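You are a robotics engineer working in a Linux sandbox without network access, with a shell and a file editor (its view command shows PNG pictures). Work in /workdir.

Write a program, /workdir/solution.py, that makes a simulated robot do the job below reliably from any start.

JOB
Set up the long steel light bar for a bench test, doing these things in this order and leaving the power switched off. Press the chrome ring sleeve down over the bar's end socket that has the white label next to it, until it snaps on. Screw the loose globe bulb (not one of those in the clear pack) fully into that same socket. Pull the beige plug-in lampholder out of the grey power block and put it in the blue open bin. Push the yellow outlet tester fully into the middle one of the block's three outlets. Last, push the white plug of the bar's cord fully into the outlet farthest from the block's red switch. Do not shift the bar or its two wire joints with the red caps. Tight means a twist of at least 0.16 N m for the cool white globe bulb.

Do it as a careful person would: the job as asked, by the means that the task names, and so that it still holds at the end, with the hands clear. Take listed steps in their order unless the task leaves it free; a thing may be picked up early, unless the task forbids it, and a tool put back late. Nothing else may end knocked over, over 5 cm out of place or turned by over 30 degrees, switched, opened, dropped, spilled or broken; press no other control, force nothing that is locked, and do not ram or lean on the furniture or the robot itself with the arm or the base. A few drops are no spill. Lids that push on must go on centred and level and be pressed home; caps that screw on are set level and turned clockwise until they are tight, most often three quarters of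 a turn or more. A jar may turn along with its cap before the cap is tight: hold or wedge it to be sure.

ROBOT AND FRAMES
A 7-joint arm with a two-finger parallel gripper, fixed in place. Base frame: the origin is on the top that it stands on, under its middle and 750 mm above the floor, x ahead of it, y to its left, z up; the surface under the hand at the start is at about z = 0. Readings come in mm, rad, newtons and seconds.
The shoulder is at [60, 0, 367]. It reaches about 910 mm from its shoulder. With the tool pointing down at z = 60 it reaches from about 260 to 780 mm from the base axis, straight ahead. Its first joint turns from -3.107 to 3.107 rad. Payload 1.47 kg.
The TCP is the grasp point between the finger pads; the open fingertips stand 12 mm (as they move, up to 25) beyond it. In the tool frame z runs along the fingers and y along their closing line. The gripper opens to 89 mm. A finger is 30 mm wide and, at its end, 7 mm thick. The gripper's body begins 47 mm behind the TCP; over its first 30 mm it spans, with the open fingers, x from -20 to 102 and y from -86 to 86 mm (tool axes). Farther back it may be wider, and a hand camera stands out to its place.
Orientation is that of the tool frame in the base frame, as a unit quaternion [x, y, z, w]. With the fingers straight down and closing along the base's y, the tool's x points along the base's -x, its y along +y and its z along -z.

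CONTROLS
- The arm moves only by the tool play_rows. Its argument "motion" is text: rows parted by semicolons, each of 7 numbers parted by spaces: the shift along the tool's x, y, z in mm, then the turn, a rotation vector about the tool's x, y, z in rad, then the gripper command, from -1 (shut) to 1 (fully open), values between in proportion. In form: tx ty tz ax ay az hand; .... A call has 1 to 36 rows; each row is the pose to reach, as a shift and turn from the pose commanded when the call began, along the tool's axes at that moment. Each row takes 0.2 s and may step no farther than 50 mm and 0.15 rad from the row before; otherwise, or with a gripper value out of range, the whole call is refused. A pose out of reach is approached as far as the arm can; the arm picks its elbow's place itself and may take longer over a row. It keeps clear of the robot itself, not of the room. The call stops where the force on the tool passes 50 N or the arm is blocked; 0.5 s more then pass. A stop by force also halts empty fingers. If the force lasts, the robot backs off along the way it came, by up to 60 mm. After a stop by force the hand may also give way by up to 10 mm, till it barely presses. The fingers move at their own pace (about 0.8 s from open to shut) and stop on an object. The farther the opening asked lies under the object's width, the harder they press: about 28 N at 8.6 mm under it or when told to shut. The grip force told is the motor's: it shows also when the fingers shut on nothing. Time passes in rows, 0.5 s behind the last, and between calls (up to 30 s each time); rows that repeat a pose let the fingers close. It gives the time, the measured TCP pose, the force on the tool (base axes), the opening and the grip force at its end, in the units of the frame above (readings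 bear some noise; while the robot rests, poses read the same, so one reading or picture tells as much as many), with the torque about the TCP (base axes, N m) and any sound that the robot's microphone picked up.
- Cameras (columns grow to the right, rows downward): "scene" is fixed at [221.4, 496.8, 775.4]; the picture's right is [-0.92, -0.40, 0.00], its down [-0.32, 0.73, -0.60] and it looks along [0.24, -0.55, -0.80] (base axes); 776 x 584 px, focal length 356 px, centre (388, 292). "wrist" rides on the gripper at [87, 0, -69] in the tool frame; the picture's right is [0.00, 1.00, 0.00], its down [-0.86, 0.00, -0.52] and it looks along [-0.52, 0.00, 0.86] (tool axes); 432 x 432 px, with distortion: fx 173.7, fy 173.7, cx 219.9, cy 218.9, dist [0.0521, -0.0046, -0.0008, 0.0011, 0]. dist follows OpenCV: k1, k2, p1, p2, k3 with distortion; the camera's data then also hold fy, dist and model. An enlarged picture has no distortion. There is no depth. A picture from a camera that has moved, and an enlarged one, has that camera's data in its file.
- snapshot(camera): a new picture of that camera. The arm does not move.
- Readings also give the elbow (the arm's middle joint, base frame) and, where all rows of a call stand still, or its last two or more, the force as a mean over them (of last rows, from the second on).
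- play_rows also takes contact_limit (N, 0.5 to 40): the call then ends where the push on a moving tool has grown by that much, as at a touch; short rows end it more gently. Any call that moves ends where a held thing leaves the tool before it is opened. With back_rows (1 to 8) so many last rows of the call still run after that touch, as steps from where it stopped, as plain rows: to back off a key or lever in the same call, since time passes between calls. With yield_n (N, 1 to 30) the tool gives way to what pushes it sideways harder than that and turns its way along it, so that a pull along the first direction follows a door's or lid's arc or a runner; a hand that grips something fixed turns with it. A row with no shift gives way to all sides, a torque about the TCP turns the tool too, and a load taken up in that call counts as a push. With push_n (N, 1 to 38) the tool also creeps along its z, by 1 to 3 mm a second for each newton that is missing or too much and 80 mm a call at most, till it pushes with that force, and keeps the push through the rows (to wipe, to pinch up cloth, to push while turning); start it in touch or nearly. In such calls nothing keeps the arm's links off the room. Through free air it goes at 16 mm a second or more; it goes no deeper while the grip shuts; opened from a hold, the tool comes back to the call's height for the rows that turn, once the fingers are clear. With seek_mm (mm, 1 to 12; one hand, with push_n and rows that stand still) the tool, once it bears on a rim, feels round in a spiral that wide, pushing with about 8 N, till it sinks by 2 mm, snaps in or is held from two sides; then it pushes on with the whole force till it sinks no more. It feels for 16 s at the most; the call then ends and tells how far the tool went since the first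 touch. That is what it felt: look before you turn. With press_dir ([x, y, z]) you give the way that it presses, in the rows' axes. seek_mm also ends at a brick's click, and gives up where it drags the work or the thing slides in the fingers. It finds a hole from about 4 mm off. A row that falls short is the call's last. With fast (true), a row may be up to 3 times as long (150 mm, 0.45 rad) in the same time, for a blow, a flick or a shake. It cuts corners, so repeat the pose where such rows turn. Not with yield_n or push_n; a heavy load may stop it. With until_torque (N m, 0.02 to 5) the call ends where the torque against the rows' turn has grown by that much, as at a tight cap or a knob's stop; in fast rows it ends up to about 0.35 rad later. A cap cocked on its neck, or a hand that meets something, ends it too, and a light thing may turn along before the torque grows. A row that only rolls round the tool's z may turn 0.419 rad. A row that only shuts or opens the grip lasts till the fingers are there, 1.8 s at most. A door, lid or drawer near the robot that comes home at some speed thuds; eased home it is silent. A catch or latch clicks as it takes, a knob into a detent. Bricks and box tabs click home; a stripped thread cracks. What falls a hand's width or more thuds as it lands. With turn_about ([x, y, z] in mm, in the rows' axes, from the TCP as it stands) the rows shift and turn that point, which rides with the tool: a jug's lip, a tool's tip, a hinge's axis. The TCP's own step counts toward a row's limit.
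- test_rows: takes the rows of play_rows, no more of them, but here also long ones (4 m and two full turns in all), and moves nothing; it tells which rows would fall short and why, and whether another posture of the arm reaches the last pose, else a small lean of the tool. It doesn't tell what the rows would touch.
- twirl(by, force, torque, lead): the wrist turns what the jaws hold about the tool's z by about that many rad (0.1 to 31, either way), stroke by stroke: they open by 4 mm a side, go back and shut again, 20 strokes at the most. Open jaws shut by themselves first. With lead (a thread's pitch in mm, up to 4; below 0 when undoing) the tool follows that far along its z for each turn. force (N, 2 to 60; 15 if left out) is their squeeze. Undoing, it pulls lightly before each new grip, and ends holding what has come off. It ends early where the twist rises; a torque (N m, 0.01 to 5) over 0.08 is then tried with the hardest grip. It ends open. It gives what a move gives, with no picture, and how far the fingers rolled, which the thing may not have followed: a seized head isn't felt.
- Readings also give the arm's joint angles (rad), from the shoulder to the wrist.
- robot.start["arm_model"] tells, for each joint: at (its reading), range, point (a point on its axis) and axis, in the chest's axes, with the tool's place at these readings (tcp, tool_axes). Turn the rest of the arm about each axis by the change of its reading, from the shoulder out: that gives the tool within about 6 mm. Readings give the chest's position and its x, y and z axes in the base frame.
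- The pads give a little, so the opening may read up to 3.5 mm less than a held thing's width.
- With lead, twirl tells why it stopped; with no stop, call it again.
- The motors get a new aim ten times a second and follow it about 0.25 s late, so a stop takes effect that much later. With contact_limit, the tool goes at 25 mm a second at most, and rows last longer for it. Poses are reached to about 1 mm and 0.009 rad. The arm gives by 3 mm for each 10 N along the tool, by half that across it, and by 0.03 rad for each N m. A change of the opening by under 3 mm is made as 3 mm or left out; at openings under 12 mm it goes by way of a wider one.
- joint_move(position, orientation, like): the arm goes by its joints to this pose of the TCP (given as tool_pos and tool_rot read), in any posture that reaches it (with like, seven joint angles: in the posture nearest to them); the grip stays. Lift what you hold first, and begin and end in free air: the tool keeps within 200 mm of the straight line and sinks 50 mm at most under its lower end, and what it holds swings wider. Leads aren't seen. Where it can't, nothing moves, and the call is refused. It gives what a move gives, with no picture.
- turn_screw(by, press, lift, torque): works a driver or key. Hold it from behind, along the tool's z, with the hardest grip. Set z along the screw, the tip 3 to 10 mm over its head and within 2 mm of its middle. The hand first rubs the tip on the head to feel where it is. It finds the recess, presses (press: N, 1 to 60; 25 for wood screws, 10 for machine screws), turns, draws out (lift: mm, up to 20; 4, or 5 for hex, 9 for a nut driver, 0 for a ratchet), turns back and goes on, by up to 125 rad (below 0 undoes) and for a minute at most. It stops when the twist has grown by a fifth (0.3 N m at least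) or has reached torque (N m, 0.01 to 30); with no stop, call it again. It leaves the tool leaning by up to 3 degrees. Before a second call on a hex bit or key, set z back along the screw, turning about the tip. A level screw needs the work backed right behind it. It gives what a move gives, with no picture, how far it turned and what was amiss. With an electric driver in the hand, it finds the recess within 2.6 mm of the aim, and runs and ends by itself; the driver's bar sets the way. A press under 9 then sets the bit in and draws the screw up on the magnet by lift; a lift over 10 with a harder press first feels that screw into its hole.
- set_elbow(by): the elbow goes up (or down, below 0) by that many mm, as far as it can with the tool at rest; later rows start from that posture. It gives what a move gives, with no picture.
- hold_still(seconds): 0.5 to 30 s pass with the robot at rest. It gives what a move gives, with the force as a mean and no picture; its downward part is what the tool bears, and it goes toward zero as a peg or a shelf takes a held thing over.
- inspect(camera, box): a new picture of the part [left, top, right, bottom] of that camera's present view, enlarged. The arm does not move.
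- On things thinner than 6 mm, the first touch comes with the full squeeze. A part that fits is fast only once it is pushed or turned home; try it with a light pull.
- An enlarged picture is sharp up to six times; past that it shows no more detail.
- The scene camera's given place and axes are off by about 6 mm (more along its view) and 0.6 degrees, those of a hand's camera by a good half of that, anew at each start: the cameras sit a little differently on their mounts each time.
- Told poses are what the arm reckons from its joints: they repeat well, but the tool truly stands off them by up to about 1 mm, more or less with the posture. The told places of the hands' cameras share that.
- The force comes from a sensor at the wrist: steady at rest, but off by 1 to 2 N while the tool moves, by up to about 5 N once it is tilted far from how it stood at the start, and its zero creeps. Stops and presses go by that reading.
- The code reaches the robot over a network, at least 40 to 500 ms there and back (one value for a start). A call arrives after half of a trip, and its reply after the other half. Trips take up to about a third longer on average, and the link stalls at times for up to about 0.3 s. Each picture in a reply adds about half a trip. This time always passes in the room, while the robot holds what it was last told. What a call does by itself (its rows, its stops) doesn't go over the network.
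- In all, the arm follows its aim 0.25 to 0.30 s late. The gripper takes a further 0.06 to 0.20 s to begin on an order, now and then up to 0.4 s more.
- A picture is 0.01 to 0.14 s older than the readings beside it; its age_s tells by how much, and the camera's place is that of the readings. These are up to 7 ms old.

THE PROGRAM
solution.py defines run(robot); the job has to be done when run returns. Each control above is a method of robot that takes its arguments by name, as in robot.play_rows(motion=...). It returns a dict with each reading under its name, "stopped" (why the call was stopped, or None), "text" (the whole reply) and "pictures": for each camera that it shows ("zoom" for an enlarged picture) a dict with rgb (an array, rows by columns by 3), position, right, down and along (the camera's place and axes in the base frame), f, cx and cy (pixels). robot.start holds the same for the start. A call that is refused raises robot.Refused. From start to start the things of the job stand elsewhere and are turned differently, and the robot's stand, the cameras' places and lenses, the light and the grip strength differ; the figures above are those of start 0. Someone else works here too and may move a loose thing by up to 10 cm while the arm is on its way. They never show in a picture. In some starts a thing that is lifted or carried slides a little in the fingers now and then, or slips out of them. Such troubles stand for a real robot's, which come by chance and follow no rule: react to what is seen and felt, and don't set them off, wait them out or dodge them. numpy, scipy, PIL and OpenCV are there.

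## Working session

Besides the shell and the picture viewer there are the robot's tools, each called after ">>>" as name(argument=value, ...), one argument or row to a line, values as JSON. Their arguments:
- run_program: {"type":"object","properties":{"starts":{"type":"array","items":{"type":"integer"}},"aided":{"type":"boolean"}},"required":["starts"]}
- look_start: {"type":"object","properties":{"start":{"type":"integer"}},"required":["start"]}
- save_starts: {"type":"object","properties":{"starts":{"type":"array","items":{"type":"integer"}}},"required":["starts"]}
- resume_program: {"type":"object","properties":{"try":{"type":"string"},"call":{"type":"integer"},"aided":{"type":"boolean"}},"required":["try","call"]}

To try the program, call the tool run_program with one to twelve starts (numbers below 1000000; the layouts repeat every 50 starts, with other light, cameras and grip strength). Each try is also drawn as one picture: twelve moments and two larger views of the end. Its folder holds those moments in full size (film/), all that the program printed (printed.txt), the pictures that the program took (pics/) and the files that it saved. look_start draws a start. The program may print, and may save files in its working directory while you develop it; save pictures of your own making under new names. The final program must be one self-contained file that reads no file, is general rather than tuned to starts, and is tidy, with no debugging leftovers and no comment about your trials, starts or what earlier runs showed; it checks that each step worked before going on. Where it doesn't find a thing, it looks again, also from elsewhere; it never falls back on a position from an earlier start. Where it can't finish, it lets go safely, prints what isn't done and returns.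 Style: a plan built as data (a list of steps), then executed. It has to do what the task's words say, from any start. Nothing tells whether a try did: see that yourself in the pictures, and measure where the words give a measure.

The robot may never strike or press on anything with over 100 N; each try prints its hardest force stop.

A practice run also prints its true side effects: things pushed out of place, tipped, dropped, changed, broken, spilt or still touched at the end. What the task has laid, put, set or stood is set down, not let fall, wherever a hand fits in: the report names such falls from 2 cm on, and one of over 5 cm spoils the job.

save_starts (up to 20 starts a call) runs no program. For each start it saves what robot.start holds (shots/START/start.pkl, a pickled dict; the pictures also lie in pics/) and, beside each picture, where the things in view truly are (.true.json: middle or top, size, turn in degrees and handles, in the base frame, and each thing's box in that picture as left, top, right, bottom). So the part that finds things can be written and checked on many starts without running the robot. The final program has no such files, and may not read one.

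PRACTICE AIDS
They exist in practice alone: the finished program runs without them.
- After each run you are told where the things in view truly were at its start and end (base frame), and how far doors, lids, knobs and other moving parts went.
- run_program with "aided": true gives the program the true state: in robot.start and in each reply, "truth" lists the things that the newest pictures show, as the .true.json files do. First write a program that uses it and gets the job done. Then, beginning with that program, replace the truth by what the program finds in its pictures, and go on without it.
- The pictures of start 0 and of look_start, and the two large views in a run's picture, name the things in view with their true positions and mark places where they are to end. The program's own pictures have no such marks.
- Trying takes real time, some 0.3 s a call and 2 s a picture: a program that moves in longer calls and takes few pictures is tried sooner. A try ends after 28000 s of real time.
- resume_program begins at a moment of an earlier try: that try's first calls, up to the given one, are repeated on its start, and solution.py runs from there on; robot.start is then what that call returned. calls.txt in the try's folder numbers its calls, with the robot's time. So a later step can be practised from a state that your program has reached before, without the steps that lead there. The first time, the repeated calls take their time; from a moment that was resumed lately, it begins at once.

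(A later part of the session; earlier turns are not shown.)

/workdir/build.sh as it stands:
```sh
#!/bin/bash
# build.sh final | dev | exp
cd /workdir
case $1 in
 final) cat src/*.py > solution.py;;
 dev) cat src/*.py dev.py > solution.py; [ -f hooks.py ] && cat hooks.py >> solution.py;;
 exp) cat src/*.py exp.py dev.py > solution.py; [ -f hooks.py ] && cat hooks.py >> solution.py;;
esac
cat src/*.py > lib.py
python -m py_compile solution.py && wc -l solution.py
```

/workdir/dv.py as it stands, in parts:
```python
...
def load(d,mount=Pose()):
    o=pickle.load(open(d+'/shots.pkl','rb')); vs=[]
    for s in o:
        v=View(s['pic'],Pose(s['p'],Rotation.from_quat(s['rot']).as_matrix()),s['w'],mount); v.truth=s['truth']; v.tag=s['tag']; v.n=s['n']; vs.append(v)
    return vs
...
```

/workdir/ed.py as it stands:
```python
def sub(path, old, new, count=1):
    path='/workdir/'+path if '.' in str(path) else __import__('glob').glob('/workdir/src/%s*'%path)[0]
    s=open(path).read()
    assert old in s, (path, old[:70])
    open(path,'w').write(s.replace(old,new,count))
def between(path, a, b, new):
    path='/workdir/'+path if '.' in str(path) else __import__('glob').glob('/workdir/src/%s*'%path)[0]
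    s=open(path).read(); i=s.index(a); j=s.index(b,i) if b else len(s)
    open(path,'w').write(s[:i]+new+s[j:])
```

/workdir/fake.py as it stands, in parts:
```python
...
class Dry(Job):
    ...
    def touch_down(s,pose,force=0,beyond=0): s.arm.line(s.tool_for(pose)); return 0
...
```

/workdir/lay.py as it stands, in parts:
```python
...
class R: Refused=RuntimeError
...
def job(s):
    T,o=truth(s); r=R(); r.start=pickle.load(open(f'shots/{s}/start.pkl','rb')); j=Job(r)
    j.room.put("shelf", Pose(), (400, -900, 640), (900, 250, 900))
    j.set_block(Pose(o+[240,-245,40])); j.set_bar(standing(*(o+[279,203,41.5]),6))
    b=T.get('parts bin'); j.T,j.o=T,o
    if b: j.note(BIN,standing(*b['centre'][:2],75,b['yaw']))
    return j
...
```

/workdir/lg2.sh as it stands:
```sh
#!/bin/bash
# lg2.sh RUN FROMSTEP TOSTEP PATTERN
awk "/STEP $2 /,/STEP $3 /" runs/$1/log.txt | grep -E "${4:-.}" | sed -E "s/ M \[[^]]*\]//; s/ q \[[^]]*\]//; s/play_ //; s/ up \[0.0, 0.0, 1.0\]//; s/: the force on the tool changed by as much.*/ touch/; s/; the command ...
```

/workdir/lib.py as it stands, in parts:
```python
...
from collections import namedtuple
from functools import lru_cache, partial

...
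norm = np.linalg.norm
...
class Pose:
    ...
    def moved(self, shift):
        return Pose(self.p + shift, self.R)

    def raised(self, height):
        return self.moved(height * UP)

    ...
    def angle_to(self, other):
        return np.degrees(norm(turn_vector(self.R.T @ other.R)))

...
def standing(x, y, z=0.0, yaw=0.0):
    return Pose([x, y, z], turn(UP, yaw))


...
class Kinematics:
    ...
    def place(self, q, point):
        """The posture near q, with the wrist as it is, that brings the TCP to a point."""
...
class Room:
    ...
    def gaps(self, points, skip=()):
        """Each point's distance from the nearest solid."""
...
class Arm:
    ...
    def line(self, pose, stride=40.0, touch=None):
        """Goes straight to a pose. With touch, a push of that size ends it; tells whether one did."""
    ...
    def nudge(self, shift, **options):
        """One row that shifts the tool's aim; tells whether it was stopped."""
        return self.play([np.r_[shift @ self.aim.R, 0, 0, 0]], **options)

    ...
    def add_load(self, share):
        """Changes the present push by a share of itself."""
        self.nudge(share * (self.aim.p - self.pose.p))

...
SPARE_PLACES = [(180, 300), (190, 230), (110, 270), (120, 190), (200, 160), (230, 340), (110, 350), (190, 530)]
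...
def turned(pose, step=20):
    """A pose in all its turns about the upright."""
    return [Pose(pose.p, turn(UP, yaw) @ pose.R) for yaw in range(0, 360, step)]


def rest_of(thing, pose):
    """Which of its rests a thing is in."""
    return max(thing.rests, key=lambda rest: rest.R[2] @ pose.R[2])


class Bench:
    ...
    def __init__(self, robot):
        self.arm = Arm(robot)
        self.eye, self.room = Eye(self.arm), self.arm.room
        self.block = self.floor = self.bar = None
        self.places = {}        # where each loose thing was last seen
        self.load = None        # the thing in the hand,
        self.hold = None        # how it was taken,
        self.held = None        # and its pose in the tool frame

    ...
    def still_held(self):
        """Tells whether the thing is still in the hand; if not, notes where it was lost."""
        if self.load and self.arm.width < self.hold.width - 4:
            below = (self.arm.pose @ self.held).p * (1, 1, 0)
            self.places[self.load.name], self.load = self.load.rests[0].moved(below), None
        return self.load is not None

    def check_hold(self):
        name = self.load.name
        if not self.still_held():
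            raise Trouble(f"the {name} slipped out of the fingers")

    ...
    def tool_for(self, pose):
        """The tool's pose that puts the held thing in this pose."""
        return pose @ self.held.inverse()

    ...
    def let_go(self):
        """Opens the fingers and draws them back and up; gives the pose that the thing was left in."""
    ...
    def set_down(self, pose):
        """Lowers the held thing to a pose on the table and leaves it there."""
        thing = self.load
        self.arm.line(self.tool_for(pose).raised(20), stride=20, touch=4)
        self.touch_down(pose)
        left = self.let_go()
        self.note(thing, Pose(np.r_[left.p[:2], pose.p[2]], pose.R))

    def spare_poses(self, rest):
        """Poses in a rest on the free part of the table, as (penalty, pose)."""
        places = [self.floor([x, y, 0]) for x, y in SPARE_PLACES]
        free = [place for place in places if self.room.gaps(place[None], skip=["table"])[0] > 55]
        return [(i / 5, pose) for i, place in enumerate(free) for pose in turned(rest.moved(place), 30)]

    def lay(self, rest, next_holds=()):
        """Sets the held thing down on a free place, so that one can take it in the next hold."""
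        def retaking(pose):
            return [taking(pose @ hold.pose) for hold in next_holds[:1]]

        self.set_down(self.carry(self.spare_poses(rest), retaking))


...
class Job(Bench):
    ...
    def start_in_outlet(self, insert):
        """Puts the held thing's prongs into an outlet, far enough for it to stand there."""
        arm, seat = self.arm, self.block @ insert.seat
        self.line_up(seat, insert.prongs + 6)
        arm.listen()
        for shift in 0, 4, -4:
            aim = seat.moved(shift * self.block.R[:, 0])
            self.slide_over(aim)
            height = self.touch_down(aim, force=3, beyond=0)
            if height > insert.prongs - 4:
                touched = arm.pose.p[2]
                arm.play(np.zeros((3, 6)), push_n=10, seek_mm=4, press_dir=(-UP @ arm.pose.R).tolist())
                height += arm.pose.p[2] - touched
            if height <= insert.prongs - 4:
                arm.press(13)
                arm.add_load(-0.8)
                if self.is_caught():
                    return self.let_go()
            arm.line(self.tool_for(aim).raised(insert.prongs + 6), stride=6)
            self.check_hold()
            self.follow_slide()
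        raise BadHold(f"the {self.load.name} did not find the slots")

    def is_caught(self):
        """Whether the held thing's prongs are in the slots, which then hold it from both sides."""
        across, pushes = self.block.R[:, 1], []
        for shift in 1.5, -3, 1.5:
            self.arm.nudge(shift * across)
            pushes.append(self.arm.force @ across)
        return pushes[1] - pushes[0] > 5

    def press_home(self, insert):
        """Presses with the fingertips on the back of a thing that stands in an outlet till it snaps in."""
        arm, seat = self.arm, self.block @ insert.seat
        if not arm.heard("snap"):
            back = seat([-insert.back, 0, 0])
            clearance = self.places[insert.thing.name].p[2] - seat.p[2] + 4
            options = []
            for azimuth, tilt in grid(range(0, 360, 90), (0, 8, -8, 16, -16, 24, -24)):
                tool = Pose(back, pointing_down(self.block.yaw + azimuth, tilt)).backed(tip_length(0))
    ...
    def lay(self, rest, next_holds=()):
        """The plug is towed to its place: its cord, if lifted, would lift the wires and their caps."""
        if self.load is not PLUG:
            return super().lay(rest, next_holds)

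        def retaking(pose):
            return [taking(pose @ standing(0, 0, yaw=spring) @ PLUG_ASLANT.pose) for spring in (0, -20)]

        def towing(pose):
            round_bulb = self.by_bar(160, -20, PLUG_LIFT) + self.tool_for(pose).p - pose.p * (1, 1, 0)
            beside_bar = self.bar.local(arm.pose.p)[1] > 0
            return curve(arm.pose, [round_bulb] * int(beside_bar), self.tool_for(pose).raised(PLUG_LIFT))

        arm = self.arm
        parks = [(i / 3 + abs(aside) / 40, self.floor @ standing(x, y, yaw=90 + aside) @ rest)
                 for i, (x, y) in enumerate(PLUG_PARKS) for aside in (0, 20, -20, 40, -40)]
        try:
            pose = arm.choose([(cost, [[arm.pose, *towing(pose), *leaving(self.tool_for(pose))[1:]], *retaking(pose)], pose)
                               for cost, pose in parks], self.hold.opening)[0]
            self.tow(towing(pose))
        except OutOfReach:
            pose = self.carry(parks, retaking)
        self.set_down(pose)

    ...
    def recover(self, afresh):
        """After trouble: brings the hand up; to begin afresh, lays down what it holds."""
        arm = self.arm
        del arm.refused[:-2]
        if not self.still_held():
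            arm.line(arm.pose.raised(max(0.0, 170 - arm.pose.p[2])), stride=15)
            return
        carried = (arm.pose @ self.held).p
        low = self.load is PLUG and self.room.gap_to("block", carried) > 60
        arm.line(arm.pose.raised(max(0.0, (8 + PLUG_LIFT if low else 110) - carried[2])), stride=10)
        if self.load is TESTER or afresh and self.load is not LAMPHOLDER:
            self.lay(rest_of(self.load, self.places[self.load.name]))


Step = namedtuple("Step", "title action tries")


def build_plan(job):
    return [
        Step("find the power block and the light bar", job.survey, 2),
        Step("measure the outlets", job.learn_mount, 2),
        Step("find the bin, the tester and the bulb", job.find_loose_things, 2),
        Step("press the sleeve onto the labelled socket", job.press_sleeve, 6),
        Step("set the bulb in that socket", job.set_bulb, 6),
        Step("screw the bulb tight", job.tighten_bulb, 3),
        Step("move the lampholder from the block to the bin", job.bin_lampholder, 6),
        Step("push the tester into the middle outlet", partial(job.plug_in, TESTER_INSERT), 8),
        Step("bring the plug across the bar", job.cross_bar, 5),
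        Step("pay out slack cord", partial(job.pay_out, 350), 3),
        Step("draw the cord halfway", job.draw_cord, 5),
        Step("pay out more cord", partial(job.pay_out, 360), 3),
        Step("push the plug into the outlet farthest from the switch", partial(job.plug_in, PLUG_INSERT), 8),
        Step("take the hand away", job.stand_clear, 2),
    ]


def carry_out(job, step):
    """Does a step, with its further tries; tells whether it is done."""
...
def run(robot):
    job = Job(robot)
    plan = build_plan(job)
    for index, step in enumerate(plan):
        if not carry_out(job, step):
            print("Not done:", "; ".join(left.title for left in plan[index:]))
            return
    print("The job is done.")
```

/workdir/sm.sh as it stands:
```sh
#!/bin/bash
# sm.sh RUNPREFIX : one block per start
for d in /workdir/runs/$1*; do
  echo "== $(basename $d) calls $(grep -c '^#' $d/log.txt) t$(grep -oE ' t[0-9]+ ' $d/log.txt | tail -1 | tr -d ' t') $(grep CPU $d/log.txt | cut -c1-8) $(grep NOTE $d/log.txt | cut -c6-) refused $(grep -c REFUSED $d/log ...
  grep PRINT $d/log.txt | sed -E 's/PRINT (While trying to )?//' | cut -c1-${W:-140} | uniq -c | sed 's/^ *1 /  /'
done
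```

```bash
cd /workdir && cat > /tmp/e5.py <<'EOF'
import sys; sys.path.insert(0,'/workdir')
from ed import *
between(6,'''        across, pushes = self.block''','''    def press_home''','''        places = []
        for shift in 2.5, -5, 2.5:
            self.arm.nudge(shift * self.block.R[:, 1])
            places.append(self.arm.pose.p)
        return norm(places[1] - places[0]) < 2

''')
sub(6,'''                arm.add_load(-0.8)
                if self.is_caught''','''                arm.add_load(-0.9)
                if self.is_caught''')
sub(5,'''        self.load = None        # the thing in the hand,''','''        self.laid = []          # the poses that things have been laid down in
        self.load = None        # the thing in the hand,''')
sub(5,'''        thing = self.load
        self.arm.line(self.tool_for(pose).raised(20), stride=20, touch=4)
        self.touch_down(pose)
''','''        thing = self.load
        self.arm.line(self.tool_for(pose).raised(20), stride=20, touch=4)
        self.check_hold()
        self.touch_down(pose)
        self.laid.append(pose)
''')
between(5,'''    def spare_poses''','''    def lay(''','''    def wear(self, pose):
        """A penalty for laying a thing as it has been laid before, which did not get it further."""
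        return 2 * sum(norm(pose.p - old.p) < 10 and pose.angle_to(old) < 10 for old in self.laid)

    def spare_poses(self, rest):
        """Poses in a rest on the free part of the table, as (penalty, pose)."""
        places = [self.floor([x, y, 0]) for x, y in SPARE_PLACES]
        free = [place for place in places if self.room.gaps(place[None], skip=["table"])[0] > 55]
        return [(i / 5 + self.wear(pose), pose) for i, place in enumerate(free) for pose in turned(rest.moved(place), 30)]

''')
between(6,'''        parks = [(i / 3''','''        try:
            pose = arm.choose''','''        parks = [(i / 3 + abs(aside) / 40, self.floor @ standing(x, y, yaw=90 + aside) @ rest)
                 for i, (x, y) in enumerate(PLUG_PARKS) for aside in (0, 10, -10, 20, -20, 40, -40)]
        parks = [(cost + self.wear(pose), pose) for cost, pose in parks]
''')
sub(6,'for spring in (0, -20)]','for spring in (0, -10, -20)]')
between(6,'''Step = namedtuple''','''def build_plan''','''    def give_up(self):
        """Sets down what the hand holds, at worst right where it is, and lifts the hand."""
        with suppress(Trouble):
            if self.still_held():
                self.lay(rest_of(self.load, self.places[self.load.name]))
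        with suppress(Trouble):
            if self.still_held():
                self.arm.line(self.arm.pose.raised(-self.arm.pose.p[2]), stride=10, touch=3)
                self.let_go()
        with suppress(Trouble):
            self.recover(False)


# needed: whether the plan has to end when the step fails.
Step = namedtuple("Step", "title action tries needed", defaults=[True])


''')
sub(6,'''self.places[self.load.name]))


    def give_up''','''self.places[self.load.name]))

    def give_up''')
sub(6,'job.pay_out, 350), 3)','job.pay_out, 350), 3, needed=False)')
sub(6,'job.pay_out, 360), 3)','job.pay_out, 360), 3, needed=False)')
sub(6,'job.stand_clear, 2)','job.stand_clear, 2, needed=False)')
sub(6,'''        if not carry_out(job, step):
''','''        if not carry_out(job, step) and step.needed:
            job.give_up()
''')
sub(1,'from functools','from contextlib import suppress\nfrom functools')
EOF
python /tmp/e5.py; ./build.sh dev; export OMP_NUM_THREADS=1 OPENBLAS_NUM_THREADS=1; python fake.py 33 2 21 7 | cut -c1-200
```

```text
1908 solution.py
33 [0, 0] top122 7:p5 12:p1
2 [0, 400] top223 7:p3 12:p1
21 [0, 0] top122 7:p4 12:p1
7 [0, -50] top122 7:p4 12:p1
```

>>> run_program(
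  starts=[7,2,3,16,9,13],
  aided=true,
)

```text
start 7: the program ran to its end; ended at 853 s after 596 calls; force stops 0; side effects: none; picture: runs/068_start7/film.png
truly, at the start (base frame, mm): fourth lampholder middle [279.0, 153.0, 17.0], turned to 0.0 degrees (shut -2.0, open 2.0); plug-in lampholder middle [240.0, -345.0, 53.0], turned -90.0 degrees; parts bin top [463.0, -437.0, 4.0], turned 163.0 degrees; outlet tester middle [328.0, -141.0, 14.0], turned -107.0 degrees; middle bench outlet middle [240.0, -295.0, 31.0], turned -90.0 degrees; extension cord plug middle [71.0, 270.0, 8.0], turned -91.0 degrees; left bench outlet middle [240.0, -245.0, 31.0], turned -90.0 degrees; battery cap middle [324.0, -227.0, 10.0], turned 99.0 degrees; voltage pen middle [335.0, -300.0, 9.0], turned 99.0 degrees; test button middle [250.0, -384.0, 42.0], slid to -0.0 (shut 0.0, open 3.0); reset button middle [230.0, -384.0, 42.0], slid to -0.0 (shut 0.0, open 3.0); parts dish middle [590.0, -255.0, 21.0], turned -90.0 degrees; parts bin middle [463.0, -437.0, 38.0], turned 163.0 degrees; cool white globe bulb middle [440.0, 0.0, 50.0], turned -90.0 degrees; power block switch middle [240.0, -442.0, 44.0], turned to -12.0 degrees (shut -12.0, open 12.0); cross screwdriver middle [345.0, -525.0, 15.0], turned -84.0 degrees
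truly, at the end (base frame, mm): plug-in lampholder middle [465.0, -439.0, 33.0], turned -47.0 degrees; outlet tester middle [236.0, -295.0, 59.0], turned -90.0 degrees; middle bench outlet middle [240.0, -295.0, 31.0], turned -90.0 degrees; extension cord plug middle [71.0, 270.0, 8.0], turned -91.0 degrees; left bench outlet middle [240.0, -245.0, 31.0], turned -90.0 degrees; white wire splice middle [173.0, 335.0, 7.0], turned -153.0 degrees; wire nut middle [168.0, 345.0, 7.0], turned -153.0 degrees; neutral cord tail middle [181.0, 285.0, 3.0]; extension cord middle [169.0, 202.0, 5.0]; split cord end middle [188.0, 238.0, 2.0], turned -90.0 degrees; live cord tail middle [197.0, 301.0, 3.0]; wire nut middle [179.0, 368.0, 7.0], turned -127.0 degrees; black wire splice middle [187.0, 362.0, 7.0], turned -127.0 degrees; white lead middle [244.0, 316.0, 30.0]; black lead middle [251.0, 312.0, 34.0]; third lampholder middle [265.0, 298.0, 17.0], turned to -0.0 degrees (shut -2.0, open 2.0)
truly, parts that move: fourth lampholder turns from -2 (shut) to 2 (open) degrees: 0 at the start, -0.2 to 0 on the way, -0.2 at the end; test button slides from 0 (shut) to 3 (open) mm: -0 at the start, -0 to -0 on the way, -0 at the end; reset button slides from 0 (shut) to 3 (open) mm: -0 at the start, -0 to -0 on the way, -0 at the end; power block switch turns from -12 (shut) to 12 (open) degrees: -12 at the start, -12 to -12 on the way, -12 at the end; dimmer knob turns from -135 (shut) to 135 (open) degrees: 135 at the start, 135 to 135 on the way, 135 at the end; third lampholder turns from -2 (shut) to 2 (open) degrees: 0 at the start, 0 to 0 on the way, -0 at the end; desk lamp shade turns from 0 (shut) to 30 (open) degrees: -0 at the start, -0 to -0 on the way, -0 at the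 end; voltage pen button slides from 0 (shut) to 2 (open) mm: -0 at the start, -0 to -0 on the way, -0 at the end
While trying to press the sleeve onto the labelled socket: the sleeve did not snap on.
Looking again: the fingers met something on the way to the plug.
Looking again: the fingers met something on the way to the plug.
Looking again: the fingers met something on the way to the plug.
Looking again: the fingers met something on the way to the plug.
While trying to bring the plug across the bar: the plug could not be taken.
Looking again: the fingers met something on the way to the plug.
Looking again: the fingers met something on the way to the plug.
Looking again: the fingers met something on the way to the plug.
Looking again: the fingers met something on the way to the plug.
While trying to bring the plug across the bar: the plug could not be taken.
Looking again: the fingers met something on the way to the plug.
Looking again: the fingers met something on the way to the plug.
Looking again: the fingers met something on the way to the plug.
Looking again: the fingers met something on the way to the plug.
While trying to bring the plug across the bar: the plug could not be taken.
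Looking again: the fingers met something on the way to the plug.
Looking again: the fingers met something on the way to the plug.
Looking again: the fingers met something on the way to the plug.
Looking again: the fingers met something on the way to the plug.
While trying to bring the plug across the bar: the plug could not be taken.
Looking again: the fingers met something on the way to the plug.
Looking again: the fingers met something on the way to the plug.
Looking again: the fingers met something on the way to the plug.
Looking again: the fingers met something on the way to the plug.
While trying to bring the plug across the bar: the plug could not be taken.
Not done: bring the plug across the bar; pay out slack cord; draw the cord halfway; pay out more cord; push the plug into the outlet farthest from the switch; take the hand away

start 2: the program ran to its end; ended at 991 s after 632 calls; force stops 0; side effects: none; picture: runs/068_start2/film.png
truly, at the start (base frame, mm): fourth lampholder middle [279.0, 603.0, 17.0], turned to 0.0 degrees (shut -2.0, open 2.0); plug-in lampholder middle [240.0, 105.0, 53.0], turned -90.0 degrees; parts bin top [423.0, 158.0, 4.0], turned 178.0 degrees; outlet tester middle [329.0, 309.0, 14.0], turned -107.0 degrees; middle bench outlet middle [240.0, 155.0, 31.0], turned -90.0 degrees; extension cord plug middle [71.0, 720.0, 8.0], turned -91.0 degrees; left bench outlet middle [240.0, 205.0, 31.0], turned -90.0 degrees; battery cap middle [325.0, 223.0, 10.0], turned 99.0 degrees; voltage pen middle [335.0, 150.0, 9.0], turned 99.0 degrees; reset button middle [230.0, 66.0, 42.0], slid to -0.0 (shut 0.0, open 3.0); parts bin middle [423.0, 158.0, 38.0], turned 178.0 degrees; cool white globe bulb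 middle [440.0, 450.0, 50.0], turned -90.0 degrees; power block switch middle [240.0, 8.0, 44.0], turned to -12.0 degrees (shut -12.0, open 12.0)
truly, at the end (base frame, mm): plug-in lampholder middle [411.0, 168.0, 22.0], turned -115.0 degrees; parts bin top [423.0, 158.0, 4.0], turned 178.0 degrees; outlet tester middle [236.0, 155.0, 59.0], turned -90.0 degrees; middle bench outlet middle [240.0, 155.0, 31.0], turned -90.0 degrees; extension cord plug middle [240.0, 205.0, 49.0], turned -91.0 degrees; left bench outlet middle [240.0, 205.0, 31.0], turned -90.0 degrees; power block switch middle [240.0, 8.0, 44.0], turned to -12.0 degrees (shut -12.0, open 12.0); cross screwdriver middle [345.0, -75.0, 15.0], turned -84.0 degrees; dimmer knob middle [240.0, -63.0, 47.0], turned to 135.0 degrees (shut -135.0, open 135.0); test button middle [250.0, 66.0, 42.0], slid to -0.0 (shut 0.0, open 3.0); reset button middle [230.0, 66.0, 42.0], slid to -0.0 (shut 0.0, open 3.0); parts bin middle [423.0, 158.0, 38.0], turned 178.0 degrees; voltage pen middle [335.0, 150.0, 9.0], turned 99.0 degrees; cardboard bulb tray middle [605.0, -65.0, 14.0], turned -90.0 degrees; glass cleaner trigger middle [564.0, -324.0, 275.0], turned to -0.0 degrees (shut 0.0, open 20.0); insulating tape middle [250.0, -172.0, 10.0], turned -90.0 degrees
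truly, parts that move: fourth lampholder turns from -2 (shut) to 2 (open) degrees: 0 at the start, -0.2 to 0 on the way, -0.2 at the end; reset button slides from 0 (shut) to 3 (open) mm: -0 at the start, -0 to -0 on the way, -0 at the end; power block switch turns from -12 (shut) to 12 (open) degrees: -12 at the start, -12 to -12 on the way, -12 at the end; dimmer knob turns from -135 (shut) to 135 (open) degrees: 135 at the start, 135 to 135 on the way, 135 at the end; test button slides from 0 (shut) to 3 (open) mm: -0 at the start, -0 to -0 on the way, -0 at the end; glass cleaner trigger turns from 0 (shut) to 20 (open) degrees: -0 at the start, -0 to -0 on the way, -0 at the end; voltage pen button slides from 0 (shut) to 2 (open) mm: -0 at the start, -0 to -0 on the way, -0 at the end; third lampholder turns from -2 (shut) to 2 (open) degrees: 0 at the start, 0 to 0 on the way, 0 at the end
Looking again: the tester is no longer where it was.
Looking again: the tester is no longer where it was.
Looking again: the tester is no longer where it was.
Looking again: the tester is no longer where it was.
Looking again: the tester is no longer where it was.
Looking again: the tester is no longer where it was.
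Looking again: the tester is no longer where it was.
Looking again: the tester is no longer where it was.
Looking again: the tester is no longer where it was.
The job is done.

start 3: the program ran to its end; ended at 777 s after 496 calls; force stops 0; side effects: none; picture: runs/068_start3/film.png
truly, at the start (base frame, mm): fourth lampholder middle [279.0, 203.0, 17.0], turned to 0.0 degrees (shut -2.0, open 2.0); plug-in lampholder middle [240.0, -295.0, 53.0], turned -90.0 degrees; parts bin top [472.0, -422.0, 4.0], turned 176.0 degrees; outlet tester middle [328.0, -91.0, 14.0], turned -107.0 degrees; middle bench outlet middle [240.0, -245.0, 31.0], turned -90.0 degrees; extension cord plug middle [71.0, 320.0, 8.0], turned -91.0 degrees; left bench outlet middle [240.0, -195.0, 31.0], turned -90.0 degrees; test button middle [250.0, -334.0, 42.0], slid to -0.0 (shut 0.0, open 3.0); power block switch middle [240.0, -392.0, 44.0], turned to -12.0 degrees (shut -12.0, open 12.0); reset button middle [230.0, -334.0, 42.0], slid to -0.0 (shut 0.0, open 3.0); dimmer knob middle [240.0, -463.0, 47.0], turned to 135.0 degrees (shut -135.0, open 135.0); parts bin middle [472.0, -422.0, 38.0], turned 176.0 degrees; voltage pen middle [335.0, -250.0, 9.0], turned 99.0 degrees; cross screwdriver middle [345.0, -475.0, 15.0], turned -84.0 degrees; battery cap middle [324.0, -177.0, 10.0], turned 99.0 degrees; pliers middle [183.0, -499.0, 8.0], turned 88.0 degrees
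truly, at the end (base frame, mm): plug-in lampholder middle [473.0, -426.0, 33.0], turned -33.0 degrees; parts bin top [472.0, -422.0, 4.0], turned 176.0 degrees; outlet tester middle [237.0, -245.0, 59.0], turned -90.0 degrees; middle bench outlet middle [240.0, -245.0, 31.0], turned -90.0 degrees; extension cord plug middle [240.0, -195.0, 49.0], turned -91.0 degrees; left bench outlet middle [240.0, -195.0, 31.0], turned -90.0 degrees; cool white globe bulb middle [280.0, 204.0, 66.0], turned -84.0 degrees; battery cap middle [324.0, -177.0, 10.0], turned 99.0 degrees; chrome socket sleeve middle [280.0, 204.0, 33.0], turned -90.0 degrees; mounting crossbar middle [375.0, 209.0, 1.0], turned -111.0 degrees; voltage pen middle [335.0, -250.0, 9.0], turned 99.0 degrees; insulation offcut middle [572.0, -220.0, 16.0], turned 108.0 degrees; insulation offcut middle [606.0, -188.0, 16.0], turned 108.0 degrees; parts dish middle [590.0, -205.0, 21.0], turned -90.0 degrees; insulation offcut middle [602.0, -215.0, 16.0], turned 108.0 degrees; packed mirror middle [623.0, 357.0, 280.0], turned -90.0 degrees
truly, parts that move: fourth lampholder turns from -2 (shut) to 2 (open) degrees: 0 at the start, -0.2 to 0 on the way, -0.2 at the end; test button slides from 0 (shut) to 3 (open) mm: -0 at the start, -0 to -0 on the way, -0 at the end; power block switch turns from -12 (shut) to 12 (open) degrees: -12 at the start, -12 to -12 on the way, -12 at the end; reset button slides from 0 (shut) to 3 (open) mm: -0 at the start, -0 to -0 on the way, -0 at the end; dimmer knob turns from -135 (shut) to 135 (open) degrees: 135 at the start, 135 to 135 on the way, 135 at the end; third lampholder turns from -2 (shut) to 2 (open) degrees: 0 at the start, 0 to 0 on the way, 0 at the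 end; glass cleaner trigger turns from 0 (shut) to 20 (open) degrees: -0 at the start, -0 to -0 on the way, -0 at the end; voltage pen button slides from 0 (shut) to 2 (open) mm: -0 at the start, -0 to -0 on the way, -0 at the end
The job is done.

start 16: the program ran to its end; ended at 909 s after 505 calls; force stops 0; side effects: none; picture: runs/068_start16/film.png
truly, at the start (base frame, mm): fourth lampholder middle [229.0, 203.0, 17.0], turned to 0.0 degrees (shut -2.0, open 2.0); plug-in lampholder middle [190.0, -295.0, 53.0], turned -90.0 degrees; parts bin top [422.0, -457.0, 4.0], turned -179.0 degrees; outlet tester middle [278.0, -91.0, 14.0], turned -107.0 degrees; middle bench outlet middle [190.0, -245.0, 31.0], turned -90.0 degrees; extension cord plug middle [21.0, 320.0, 8.0], turned -91.0 degrees; left bench outlet middle [190.0, -195.0, 31.0], turned -90.0 degrees; parts dish middle [540.0, -205.0, 21.0], turned -90.0 degrees; cool white globe bulb middle [390.0, 50.0, 50.0], turned -90.0 degrees; battery cap middle [274.0, -177.0, 10.0], turned 99.0 degrees; voltage pen button middle [288.0, -264.0, 20.0], slid to -0.0 (shut 0.0, open 2.0); voltage pen middle [285.0, -250.0, 9.0], turned 99.0 degrees; parts bin middle [422.0, -457.0, 38.0], turned -179.0 degrees; power block switch middle [190.0, -392.0, 44.0], turned to -12.0 degrees (shut -12.0, open 12.0)
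truly, at the end (base frame, mm): plug-in lampholder middle [423.0, -459.0, 33.0], turned -29.0 degrees; parts bin top [422.0, -457.0, 4.0], turned -179.0 degrees; outlet tester middle [186.0, -245.0, 59.0], turned -90.0 degrees; middle bench outlet middle [190.0, -245.0, 31.0], turned -90.0 degrees; extension cord plug middle [190.0, -195.0, 49.0], turned -93.0 degrees; left bench outlet middle [190.0, -195.0, 31.0], turned -90.0 degrees; cool white globe bulb middle [229.0, 204.0, 66.0], turned -83.0 degrees; battery cap middle [274.0, -177.0, 10.0], turned 99.0 degrees; mounting crossbar middle [325.0, 209.0, 1.0], turned -111.0 degrees; chrome socket sleeve middle [229.0, 204.0, 33.0], turned -90.0 degrees; parts dish middle [540.0, -205.0, 21.0], turned -90.0 degrees; packed mirror middle [573.0, 357.0, 280.0], turned -90.0 degrees; voltage pen middle [285.0, -250.0, 9.0], turned 99.0 degrees
truly, parts that move: fourth lampholder turns from -2 (shut) to 2 (open) degrees: 0 at the start, -0.2 to 0 on the way, -0.2 at the end; voltage pen button slides from 0 (shut) to 2 (open) mm: -0 at the start, -0 to -0 on the way, -0 at the end; power block switch turns from -12 (shut) to 12 (open) degrees: -12 at the start, -12 to -12 on the way, -12 at the end; dimmer knob turns from -135 (shut) to 135 (open) degrees: 135 at the start, 135 to 135 on the way, 135 at the end; test button slides from 0 (shut) to 3 (open) mm: -0 at the start, -0 to -0 on the way, -0 at the end; reset button slides from 0 (shut) to 3 (open) mm: -0 at the start, -0 to -0 on the way, -0 at the end; third lampholder turns from -2 (shut) to 2 (open) degrees: 0 at the start, 0 to 0 on the way, -0 at the end; desk lamp shade turns from 0 (shut) to 30 (open) degrees: -0 at the start, -0 to -0 on the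 way, -0 at the end
The job is done.

start 9: the program ran to its end; ended at 733 s after 470 calls; force stops 0; side effects: none; picture: runs/068_start9/film.png
truly, at the start (base frame, mm): fourth lampholder middle [229.0, 253.0, 17.0], turned to 0.0 degrees (shut -2.0, open 2.0); plug-in lampholder middle [190.0, -245.0, 53.0], turned -90.0 degrees; parts bin top [410.0, -342.0, 4.0], turned -166.0 degrees; outlet tester middle [278.0, -41.0, 14.0], turned -107.0 degrees; middle bench outlet middle [190.0, -195.0, 31.0], turned -90.0 degrees; extension cord plug middle [21.0, 370.0, 8.0], turned -91.0 degrees; left bench outlet middle [190.0, -145.0, 31.0], turned -90.0 degrees; cool white globe bulb middle [390.0, 100.0, 50.0], turned -90.0 degrees; packed mirror middle [573.0, 407.0, 280.0], turned -90.0 degrees; mounting crossbar middle [325.0, 259.0, 1.0], turned -111.0 degrees; chrome socket sleeve middle [398.0, 327.0, 11.0], turned -90.0 degrees
truly, at the end (base frame, mm): fourth lampholder middle [231.0, 255.0, 17.0], turned to -0.2 degrees (shut -2.0, open 2.0); plug-in lampholder middle [412.0, -348.0, 33.0], turned -16.0 degrees; parts bin top [410.0, -342.0, 4.0], turned -166.0 degrees; outlet tester middle [186.0, -195.0, 59.0], turned -90.0 degrees; middle bench outlet middle [190.0, -195.0, 31.0], turned -90.0 degrees; extension cord plug middle [190.0, -145.0, 49.0], turned -94.0 degrees; left bench outlet middle [190.0, -145.0, 31.0], turned -90.0 degrees; battery cap middle [275.0, -127.0, 10.0], turned 99.0 degrees; parts dish middle [540.0, -155.0, 21.0], turned -90.0 degrees; voltage pen middle [285.0, -200.0, 9.0], turned 99.0 degrees; cool white globe bulb middle [231.0, 255.0, 66.0], turned -82.0 degrees; mounting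 crossbar middle [325.0, 259.0, 1.0], turned -111.0 degrees; chrome socket sleeve middle [231.0, 255.0, 33.0], turned -90.0 degrees; test button middle [200.0, -284.0, 42.0], slid to -0.0 (shut 0.0, open 3.0); reset button middle [180.0, -284.0, 42.0], slid to -0.0 (shut 0.0, open 3.0); parts bin middle [410.0, -342.0, 38.0], turned -166.0 degrees
truly, parts that move: fourth lampholder turns from -2 (shut) to 2 (open) degrees: 0 at the start, -0.2 to 0 on the way, -0.2 at the end; third lampholder turns from -2 (shut) to 2 (open) degrees: 0 at the start, 0 to 0 on the way, -0 at the end; desk lamp shade turns from 0 (shut) to 30 (open) degrees: -0 at the start, -0 to -0 on the way, -0 at the end; test button slides from 0 (shut) to 3 (open) mm: -0 at the start, -0 to -0 on the way, -0 at the end; power block switch turns from -12 (shut) to 12 (open) degrees: -12 at the start, -12 to -12 on the way, -12 at the end; dimmer knob turns from -135 (shut) to 135 (open) degrees: 135 at the start, 135 to 135 on the way, 135 at the end; reset button slides from 0 (shut) to 3 (open) mm: -0 at the start, -0 to -0 on the way, -0 at the end; voltage pen button slides from 0 (shut) to 2 (open) mm: -0 at the start, -0 to -0 on the way, -0 at the end
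The job is done.

start 13: the program ran to its end; ended at 986 s after 577 calls; force stops 1, the hardest at 50 N; side effects: none; picture: runs/068_start13/film.png
truly, at the start (base frame, mm): fourth lampholder middle [279.0, 203.0, 17.0], turned to 0.0 degrees (shut -2.0, open 2.0); plug-in lampholder middle [240.0, -295.0, 53.0], turned -90.0 degrees; parts bin top [466.0, -541.0, 4.0], turned -175.0 degrees; outlet tester middle [328.0, -91.0, 14.0], turned -107.0 degrees; middle bench outlet middle [240.0, -245.0, 31.0], turned -90.0 degrees; extension cord plug middle [71.0, 320.0, 8.0], turned -91.0 degrees; left bench outlet middle [240.0, -195.0, 31.0], turned -90.0 degrees; voltage pen middle [335.0, -250.0, 9.0], turned 99.0 degrees; test button middle [250.0, -334.0, 42.0], slid to -0.0 (shut 0.0, open 3.0); battery cap middle [324.0, -177.0, 10.0], turned 99.0 degrees; reset button middle [230.0, -334.0, 42.0], slid to -0.0 (shut 0.0, open 3.0); power block switch middle [240.0, -392.0, 44.0], turned to -12.0 degrees (shut -12.0, open 12.0); dimmer knob middle [240.0, -463.0, 47.0], turned to 135.0 degrees (shut -135.0, open 135.0); cross screwdriver middle [345.0, -475.0, 15.0], turned -84.0 degrees; parts dish middle [590.0, -205.0, 21.0], turned -90.0 degrees; cool white globe bulb middle [440.0, 50.0, 50.0], turned -90.0 degrees
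truly, at the end (base frame, mm): fourth lampholder middle [281.0, 204.0, 17.0], turned to -0.2 degrees (shut -2.0, open 2.0); plug-in lampholder middle [468.0, -546.0, 33.0], turned -23.0 degrees; parts bin top [466.0, -541.0, 4.0], turned -175.0 degrees; outlet tester middle [236.0, -245.0, 60.0], turned -90.0 degrees; middle bench outlet middle [240.0, -245.0, 31.0], turned -90.0 degrees; extension cord plug middle [240.0, -195.0, 49.0], turned -90.0 degrees; left bench outlet middle [240.0, -195.0, 31.0], turned -90.0 degrees; cool white globe bulb middle [281.0, 204.0, 66.0], turned -84.0 degrees; battery cap middle [324.0, -177.0, 10.0], turned 99.0 degrees; chrome socket sleeve middle [281.0, 204.0, 33.0], turned -90.0 degrees; mounting crossbar middle [375.0, 209.0, 1.0], turned -111.0 degrees; voltage pen middle [335.0, -250.0, 9.0], turned 99.0 degrees; insulation offcut middle [580.0, -190.0, 16.0], turned 108.0 degrees; insulation offcut middle [572.0, -220.0, 16.0], turned 108.0 degrees; insulation offcut middle [606.0, -188.0, 16.0], turned 108.0 degrees; parts dish middle [590.0, -205.0, 21.0], turned -90.0 degrees
truly, parts that move: fourth lampholder turns from -2 (shut) to 2 (open) degrees: 0 at the start, -0.2 to 0 on the way, -0.2 at the end; test button slides from 0 (shut) to 3 (open) mm: -0 at the start, -0 to -0 on the way, -0 at the end; reset button slides from 0 (shut) to 3 (open) mm: -0 at the start, -0 to -0 on the way, -0 at the end; power block switch turns from -12 (shut) to 12 (open) degrees: -12 at the start, -12 to -12 on the way, -12 at the end; dimmer knob turns from -135 (shut) to 135 (open) degrees: 135 at the start, 135 to 135 on the way, 135 at the end; third lampholder turns from -2 (shut) to 2 (open) degrees: 0 at the start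, 0 to 0 on the way, -0 at the end; desk lamp shade turns from 0 (shut) to 30 (open) degrees: -0 at the start, -0 to -0 on the way, -0 at the end; voltage pen button slides from 0 (shut) to 2 (open) mm: -0 at the start, -0 to -0 on the way, -0 at the end
While trying to push the tester into the middle outlet: the tester slipped out of the fingers.
While trying to push the tester into the middle outlet: the tester did not find the slots.
Looking again: the tester is no longer where it was.
The job is done.
```

```bash
cd /workdir && ./sm.sh 068 | grep ==; for s in 2 3 16 9 13; do echo $s $(awk '/STEP/{printf "|%s:",$2} /CAPS/{l=$0; sub(/ *CAPS /,"",l); gsub(/vanit \[[^]]*\]/,"",l); gsub(/black |white | /,"",l); if(l!=p) printf "%s ", l; p=l}' runs/068_start$s/log.txt | sed 's/.*|8://'); done; W=170 ./lg2.sh 068_start7 8 9 "pick|PRINT" | grep -vE "travel|pic " | sed -n 1,9p; grep -B1 "no longer" runs/068_start2/log.txt | grep SEE | cut -c1-140 | head -4
```

```text
== 068_start13 calls 577 t986 CPU 102. screwed 11.8 refused 0 | black [1, -2] white [4, 9]
== 068_start16 calls 505 t909 CPU 58.8 screwed 12.5 refused 0 | black [0, -3] white [2, 8]
== 068_start2 calls 632 t991 CPU 94.6 screwed 11.1 refused 0 | black [2, 0] white [3, 11]
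== 068_start3 calls 496 t777 CPU 62.6 screwed 11.8 refused 0 | black [1, -2] white [3, 9]
== 068_start7 calls 596 t853 CPU 75.0 screwed 12.2 refused 0 | black [1, 1] white [0, 0]
== 068_start9 calls 470 t733 CPU 57.6 screwed 11.6 refused 0 | black [-2, -13] white [-1, 0]
2 [1,1][0,0] |9:[2,4][2,4] [3,7][2,5] [2,5] [3,7][2,5] |10: |11:[3,6][2,7] [3,6][3,9] [3,4][5,13] |12:[2,0][3,11] |13:
3 [1,1][0,0] |9:[0,0][2,0] |10: |11:[0,0][2,0] [0,0][3,7] [0,0][3,10] |12:[1,-2][3,9] |13:
16 [1,1][0,0] |9:[3,4][3,4] [3,7][2,4] |10: |11:[3,7][2,4] [3,7][3,7] [3,5][5,12] |12:[0,-3][2,8] |13:
9 [1,1][0,0] |9:[3,4][3,4] [3,5][3,6] |10: |11:[2,1][3,6] [2,1][4,9] [3,1][5,11] |12:[-2,-13][-1,0] |13:
13 [1,1][0,0] [0,0] |9:[2,0] |10: |11:[2,0] [3,4] [4,9] |12:[1,-2][4,9] |13:
#337 cross_bar>fetch>pick>grip t505 [ 70.6 285.2 138. ] F [-0.1 0.4 -0.6] w 30.4 
#339 cross_bar>fetch>pick>line t507 [ 70.8 284.9 78.2] F [ 0.3 0.2 -0.4] w 30.4 
#341 cross_bar>fetch>pick>settle>line t508 [ 70.9 284.5 77.9] F [ 0.1 -0.4 -0.6] w 30.4 
#342 cross_bar>fetch>pick>line t510 [ 70. 274.5 33.8] F [0.3 0.3 2.2] w 30.4 ["stopped in row 7 touch
#343 cross_bar>fetch>pick>line t512 [ 71.2 284.3 77.7] F [ 0. 0.8 -0.8] w 30.4 
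PRINT Looking again: the fingers met something on the way to the plug.
#350 cross_bar>fetch>pick>grip t522 [ 71.6 284.8 137.8] F [ 0. 0.4 -0.6] w 30.4 
#352 cross_bar>fetch>pick>line t524 [ 71.6 284.7 77.6] F [-0.1 0.3 -0.4] w 30.4 
#354 cross_bar>fetch>pick>settle>line t525 [ 70.5 284.4 77.7] F [-0.3 0.1 -0.8] w 30.4 
   SEE TESTER 0.47 [351.4 424.9  36. ] yaw 151 up [1.0, 0.0, 0.0] TRUE [([349.0, 426.0, 36.0], 60.0, 180)]
   SEE TESTER 0.48 [351.7 424.8  36. ] yaw 150 up [1.0, 0.0, 0.0] TRUE [([349.0, 426.0, 36.0], 60.0, 180)]
   SEE TESTER 0.49 [351.2 425.   36. ] yaw 151 up [1.0, 0.0, 0.0] TRUE [([349.0, 426.0, 36.0], 60.0, 180)]
   SEE TESTER 0.47 [351.4 424.6  36. ] yaw 150 up [1.0, 0.0, 0.0] TRUE [([349.0, 426.0, 36.0], 60.0, 180)]
```

```bash
cd /workdir && W=150 ./lg2.sh 068_start2 7 8 "SEE|pic |PRINT" | sed -n 7,20p; grep -B32 "did not find the slots" runs/068_start13/log.txt | grep -vE "press>| pic |SEE" | sed -E "s/ M \[[^]]*\]//; s/ q \[[^]]*\]//; s/play_ //; s/plug_in>//; s/start_in_outlet>/sio>/; s/: the force on the tool changed by as much.*/ touch/; s/; the commanded pose.*//; s/  +/ /g" | cut -c1-175; grep -h is_caught runs/068*/log.txt | awk '{print $5,$6,$7,$8,$9,$10,$11,$12}' | paste - - - | cut -c1-150 | head -14
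```

```text
#219 pic 32 plug_in>make_ready>find>examine>zoom
 SEE TESTER 0.44 [350.2 424.9 36. ] yaw 152 up [1, 0, 0] TRUE [([349, 426, 36], 60, 180)]
#225 pic 33 plug_in>make_ready>pick>track>zoom
 SEE TESTER 0.47 [351.4 424.9 36. ] yaw 151 up [1, 0, 0] TRUE [([349, 426, 36], 60, 180)]
PRINT Looking again: the tester is no longer where it was.
#230 pic 34 plug_in>make_ready>find>examine>zoom
 SEE TESTER 0.46 [350.3 425.7 36. ] yaw 151 up [1, 0, 0] TRUE [([349, 426, 36], 60, 180)]
#237 pic 35 plug_in>make_ready>pick>track>zoom
 SEE TESTER 0.48 [351.7 424.8 36. ] yaw 150 up [1, 0, 0] TRUE [([349, 426, 36], 60, 180)]
PRINT Looking again: the tester is no longer where it was.
#243 pic 36 plug_in>make_ready>find>examine>zoom
 SEE TESTER 0.46 [350.1 425.5 36. ] yaw 151 up [1, 0, 0] TRUE [([349, 426, 36], 60, 180)]
#249 pic 37 plug_in>make_ready>pick>track>zoom
 SEE TESTER 0.49 [351.2 425. 36. ] yaw 151 up [1, 0, 0] TRUE [([349, 426, 36], 60, 180)]
#258 sio>line_up>line t444 [ 251.7 -245.6 117.4] F [-0.4 -1.2 -0.4] w 32.0 
 HELD tester world error of new held [-0.3 -0.5 -0.9] tilt 0 
#260 sio>line_up>line t448 [ 251.6 -245.4 107.5] F [ 0. -0.4 -0.6] w 32.0 
#261 sio>slide_over>settle>line t448 [ 251.6 -245.3 107.6] F [-0.2 -0.6 -0.6] w 32.0 
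#262 sio>touch_down>line t450 [ 252. -245.8 100.4] F [-0.3 -0.7 -0.1] w 32.0 ["stopped in row 6 touch
#263 start_in_outlet t468 [ 252.8 -247.4 100.2] F [0.5 1.6 6.6] w 32.0 ['the tool went since the first touch: [0.3, -1.6, 0.0]']
#264 sio>line t469 [ 250.1 -245.9 104.2] F [ 0. -0.6 -0.5] w 32.0 
 HELD tester world error of new held [-0.7 -0.2 -0.7] tilt 0 
#266 sio>slide_over>settle>line t472 [ 254.3 -245.1 101.5] F [-0.2 -0.2 -1.1] w 32.0 
#267 sio>slide_over>settle>line t473 [ 256.2 -245.6 104.3] F [-0.2 -0.8 -0.6] w 32.0 
#268 sio>touch_down>line t474 [ 256.7 -246.5 100.1] F [0. 0. 0.5] w 32.0 ["stopped in row 5 touch
#269 start_in_outlet t492 [ 256. -247. 100.1] F [ 0. -0.2 8.1] w 32.0 ['the tool went since the first touch: [-0.7, -0.5, 0.1]']
#270 sio>line t493 [ 254. -244.1 104.5] F [ 0. -0.5 -0.8] w 32.0 
 HELD tester world error of new held [ 0.4 0.2 -1. ] tilt 0 
#272 sio>slide_over>settle>line t496 [ 245.8 -244.6 101.6] F [ 0.1 -0.5 -0.7] w 32.0 
#273 sio>slide_over>settle>line t497 [ 248.3 -245.9 105.1] F [ 0.4 -0.1 -0.6] w 32.0 
#274 sio>touch_down>line t499 [ 248.5 -245.6 100.1] F [ 0.4 -0.4 0.5] w 32.0 ["stopped in row 5 touch
#275 start_in_outlet t516 [ 248. -245.9 100. ] F [ 0.5 -1.9 7.5] w 32.0 ['the tool went since the first touch: [-0.7, -0.2, 0.1]']
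#276 sio>line t517 [ 246.4 -244.5 104.2] F [ 0.3 -0.5 -0.7] w 32.0 
 HELD tester world error of new held [ 0. 0.4 -0.7] tilt 0 
PRINT While trying to push the tester into the middle outlet: the tester did not find the slots.
[ 251.4 -244.2 88.9] F [-1.4 -4.5 2.4]	[ 251.6 -245.1 89.3] F [0.5 4. 4.3]	[ 251.6 -244.7 89.3] F [ 0.3 -0.3
[ 262.5 -194.3 69.6] F [-0.9 -4.3 2.7]	[ 262.5 -194.9 69.6] F [1.4 5.8 3.8]	[ 262.5 -194.7 69.6] F [0.2 0.1 2.9]
[ 199.4 -243.2 88.6] F [-0.7 -5.6 -2.3]	[ 199.6 -244.1 88.6] F [0.6 3.5 0.8]	[ 199.5 -243.7 88.6] F [-0.2 -1.7 -0.6]
[ 211.7 -195.1 69.6] F [-0.2 -4. 2.9]	[ 211.7 -195.7 69.7] F [2. 6.7 4.3]	[ 211.7 -195.4 69.7] F [0.3 0.6 3.5]
[250.2 154.7 89.4] F [ 1.2 -5. 1.4]	[250.1 153.8 89.5] F [-0.3 4.5 -0.2] M	[250.1 154.1 89.5] F [0.2 0.8 0.1] M
[267.3 204.8 68.5] F [-0.9 -8.6 11.9] M	[267.2 204.2 68.5] F [-2.6 1.9 10.3] M	[267.2 204.4 68.5] F [-1.4 -4.1 11.3] M
[ 251.2 -245. 89.6] F [-1.2 -6.1 -1.6]	[ 251.3 -246.3 89.6] F [0. 3.9 1.5]	[ 251.3 -246. 89.6] F [-0.3 0.3 0.1]
[ 262.6 -194.5 69.2] F [-1.5 -4.2 -0.2]	[ 262.8 -195. 69. ] F [0.2 5.7	[ 262.7 -194.8 69.1] F [-0.3 0.5 0.4]
[ 250.7 -294.9 90. ] F [ 1.1	[ 251.1 -295.8 90.1] F [1.5 3. 0.8]	[ 250.9 -295.4 90.2] F [ 2.4 -0.3
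[ 200.3 -193.4 89. ] F [-1.9 -7.1	[ 200.6 -194.5 89. ] F [0.3 4.8	[ 200.4 -194.1 89. ] F [-0.6 0.4
[ 213.9 -144.9 68.5] F [-2.6 -7.4 3.9]	[ 213.8 -145.5 68.5] F [0.3 6.7 4.9]	[ 213.9 -145.4 68.5] F [-0.8 0.2 3.8]
```

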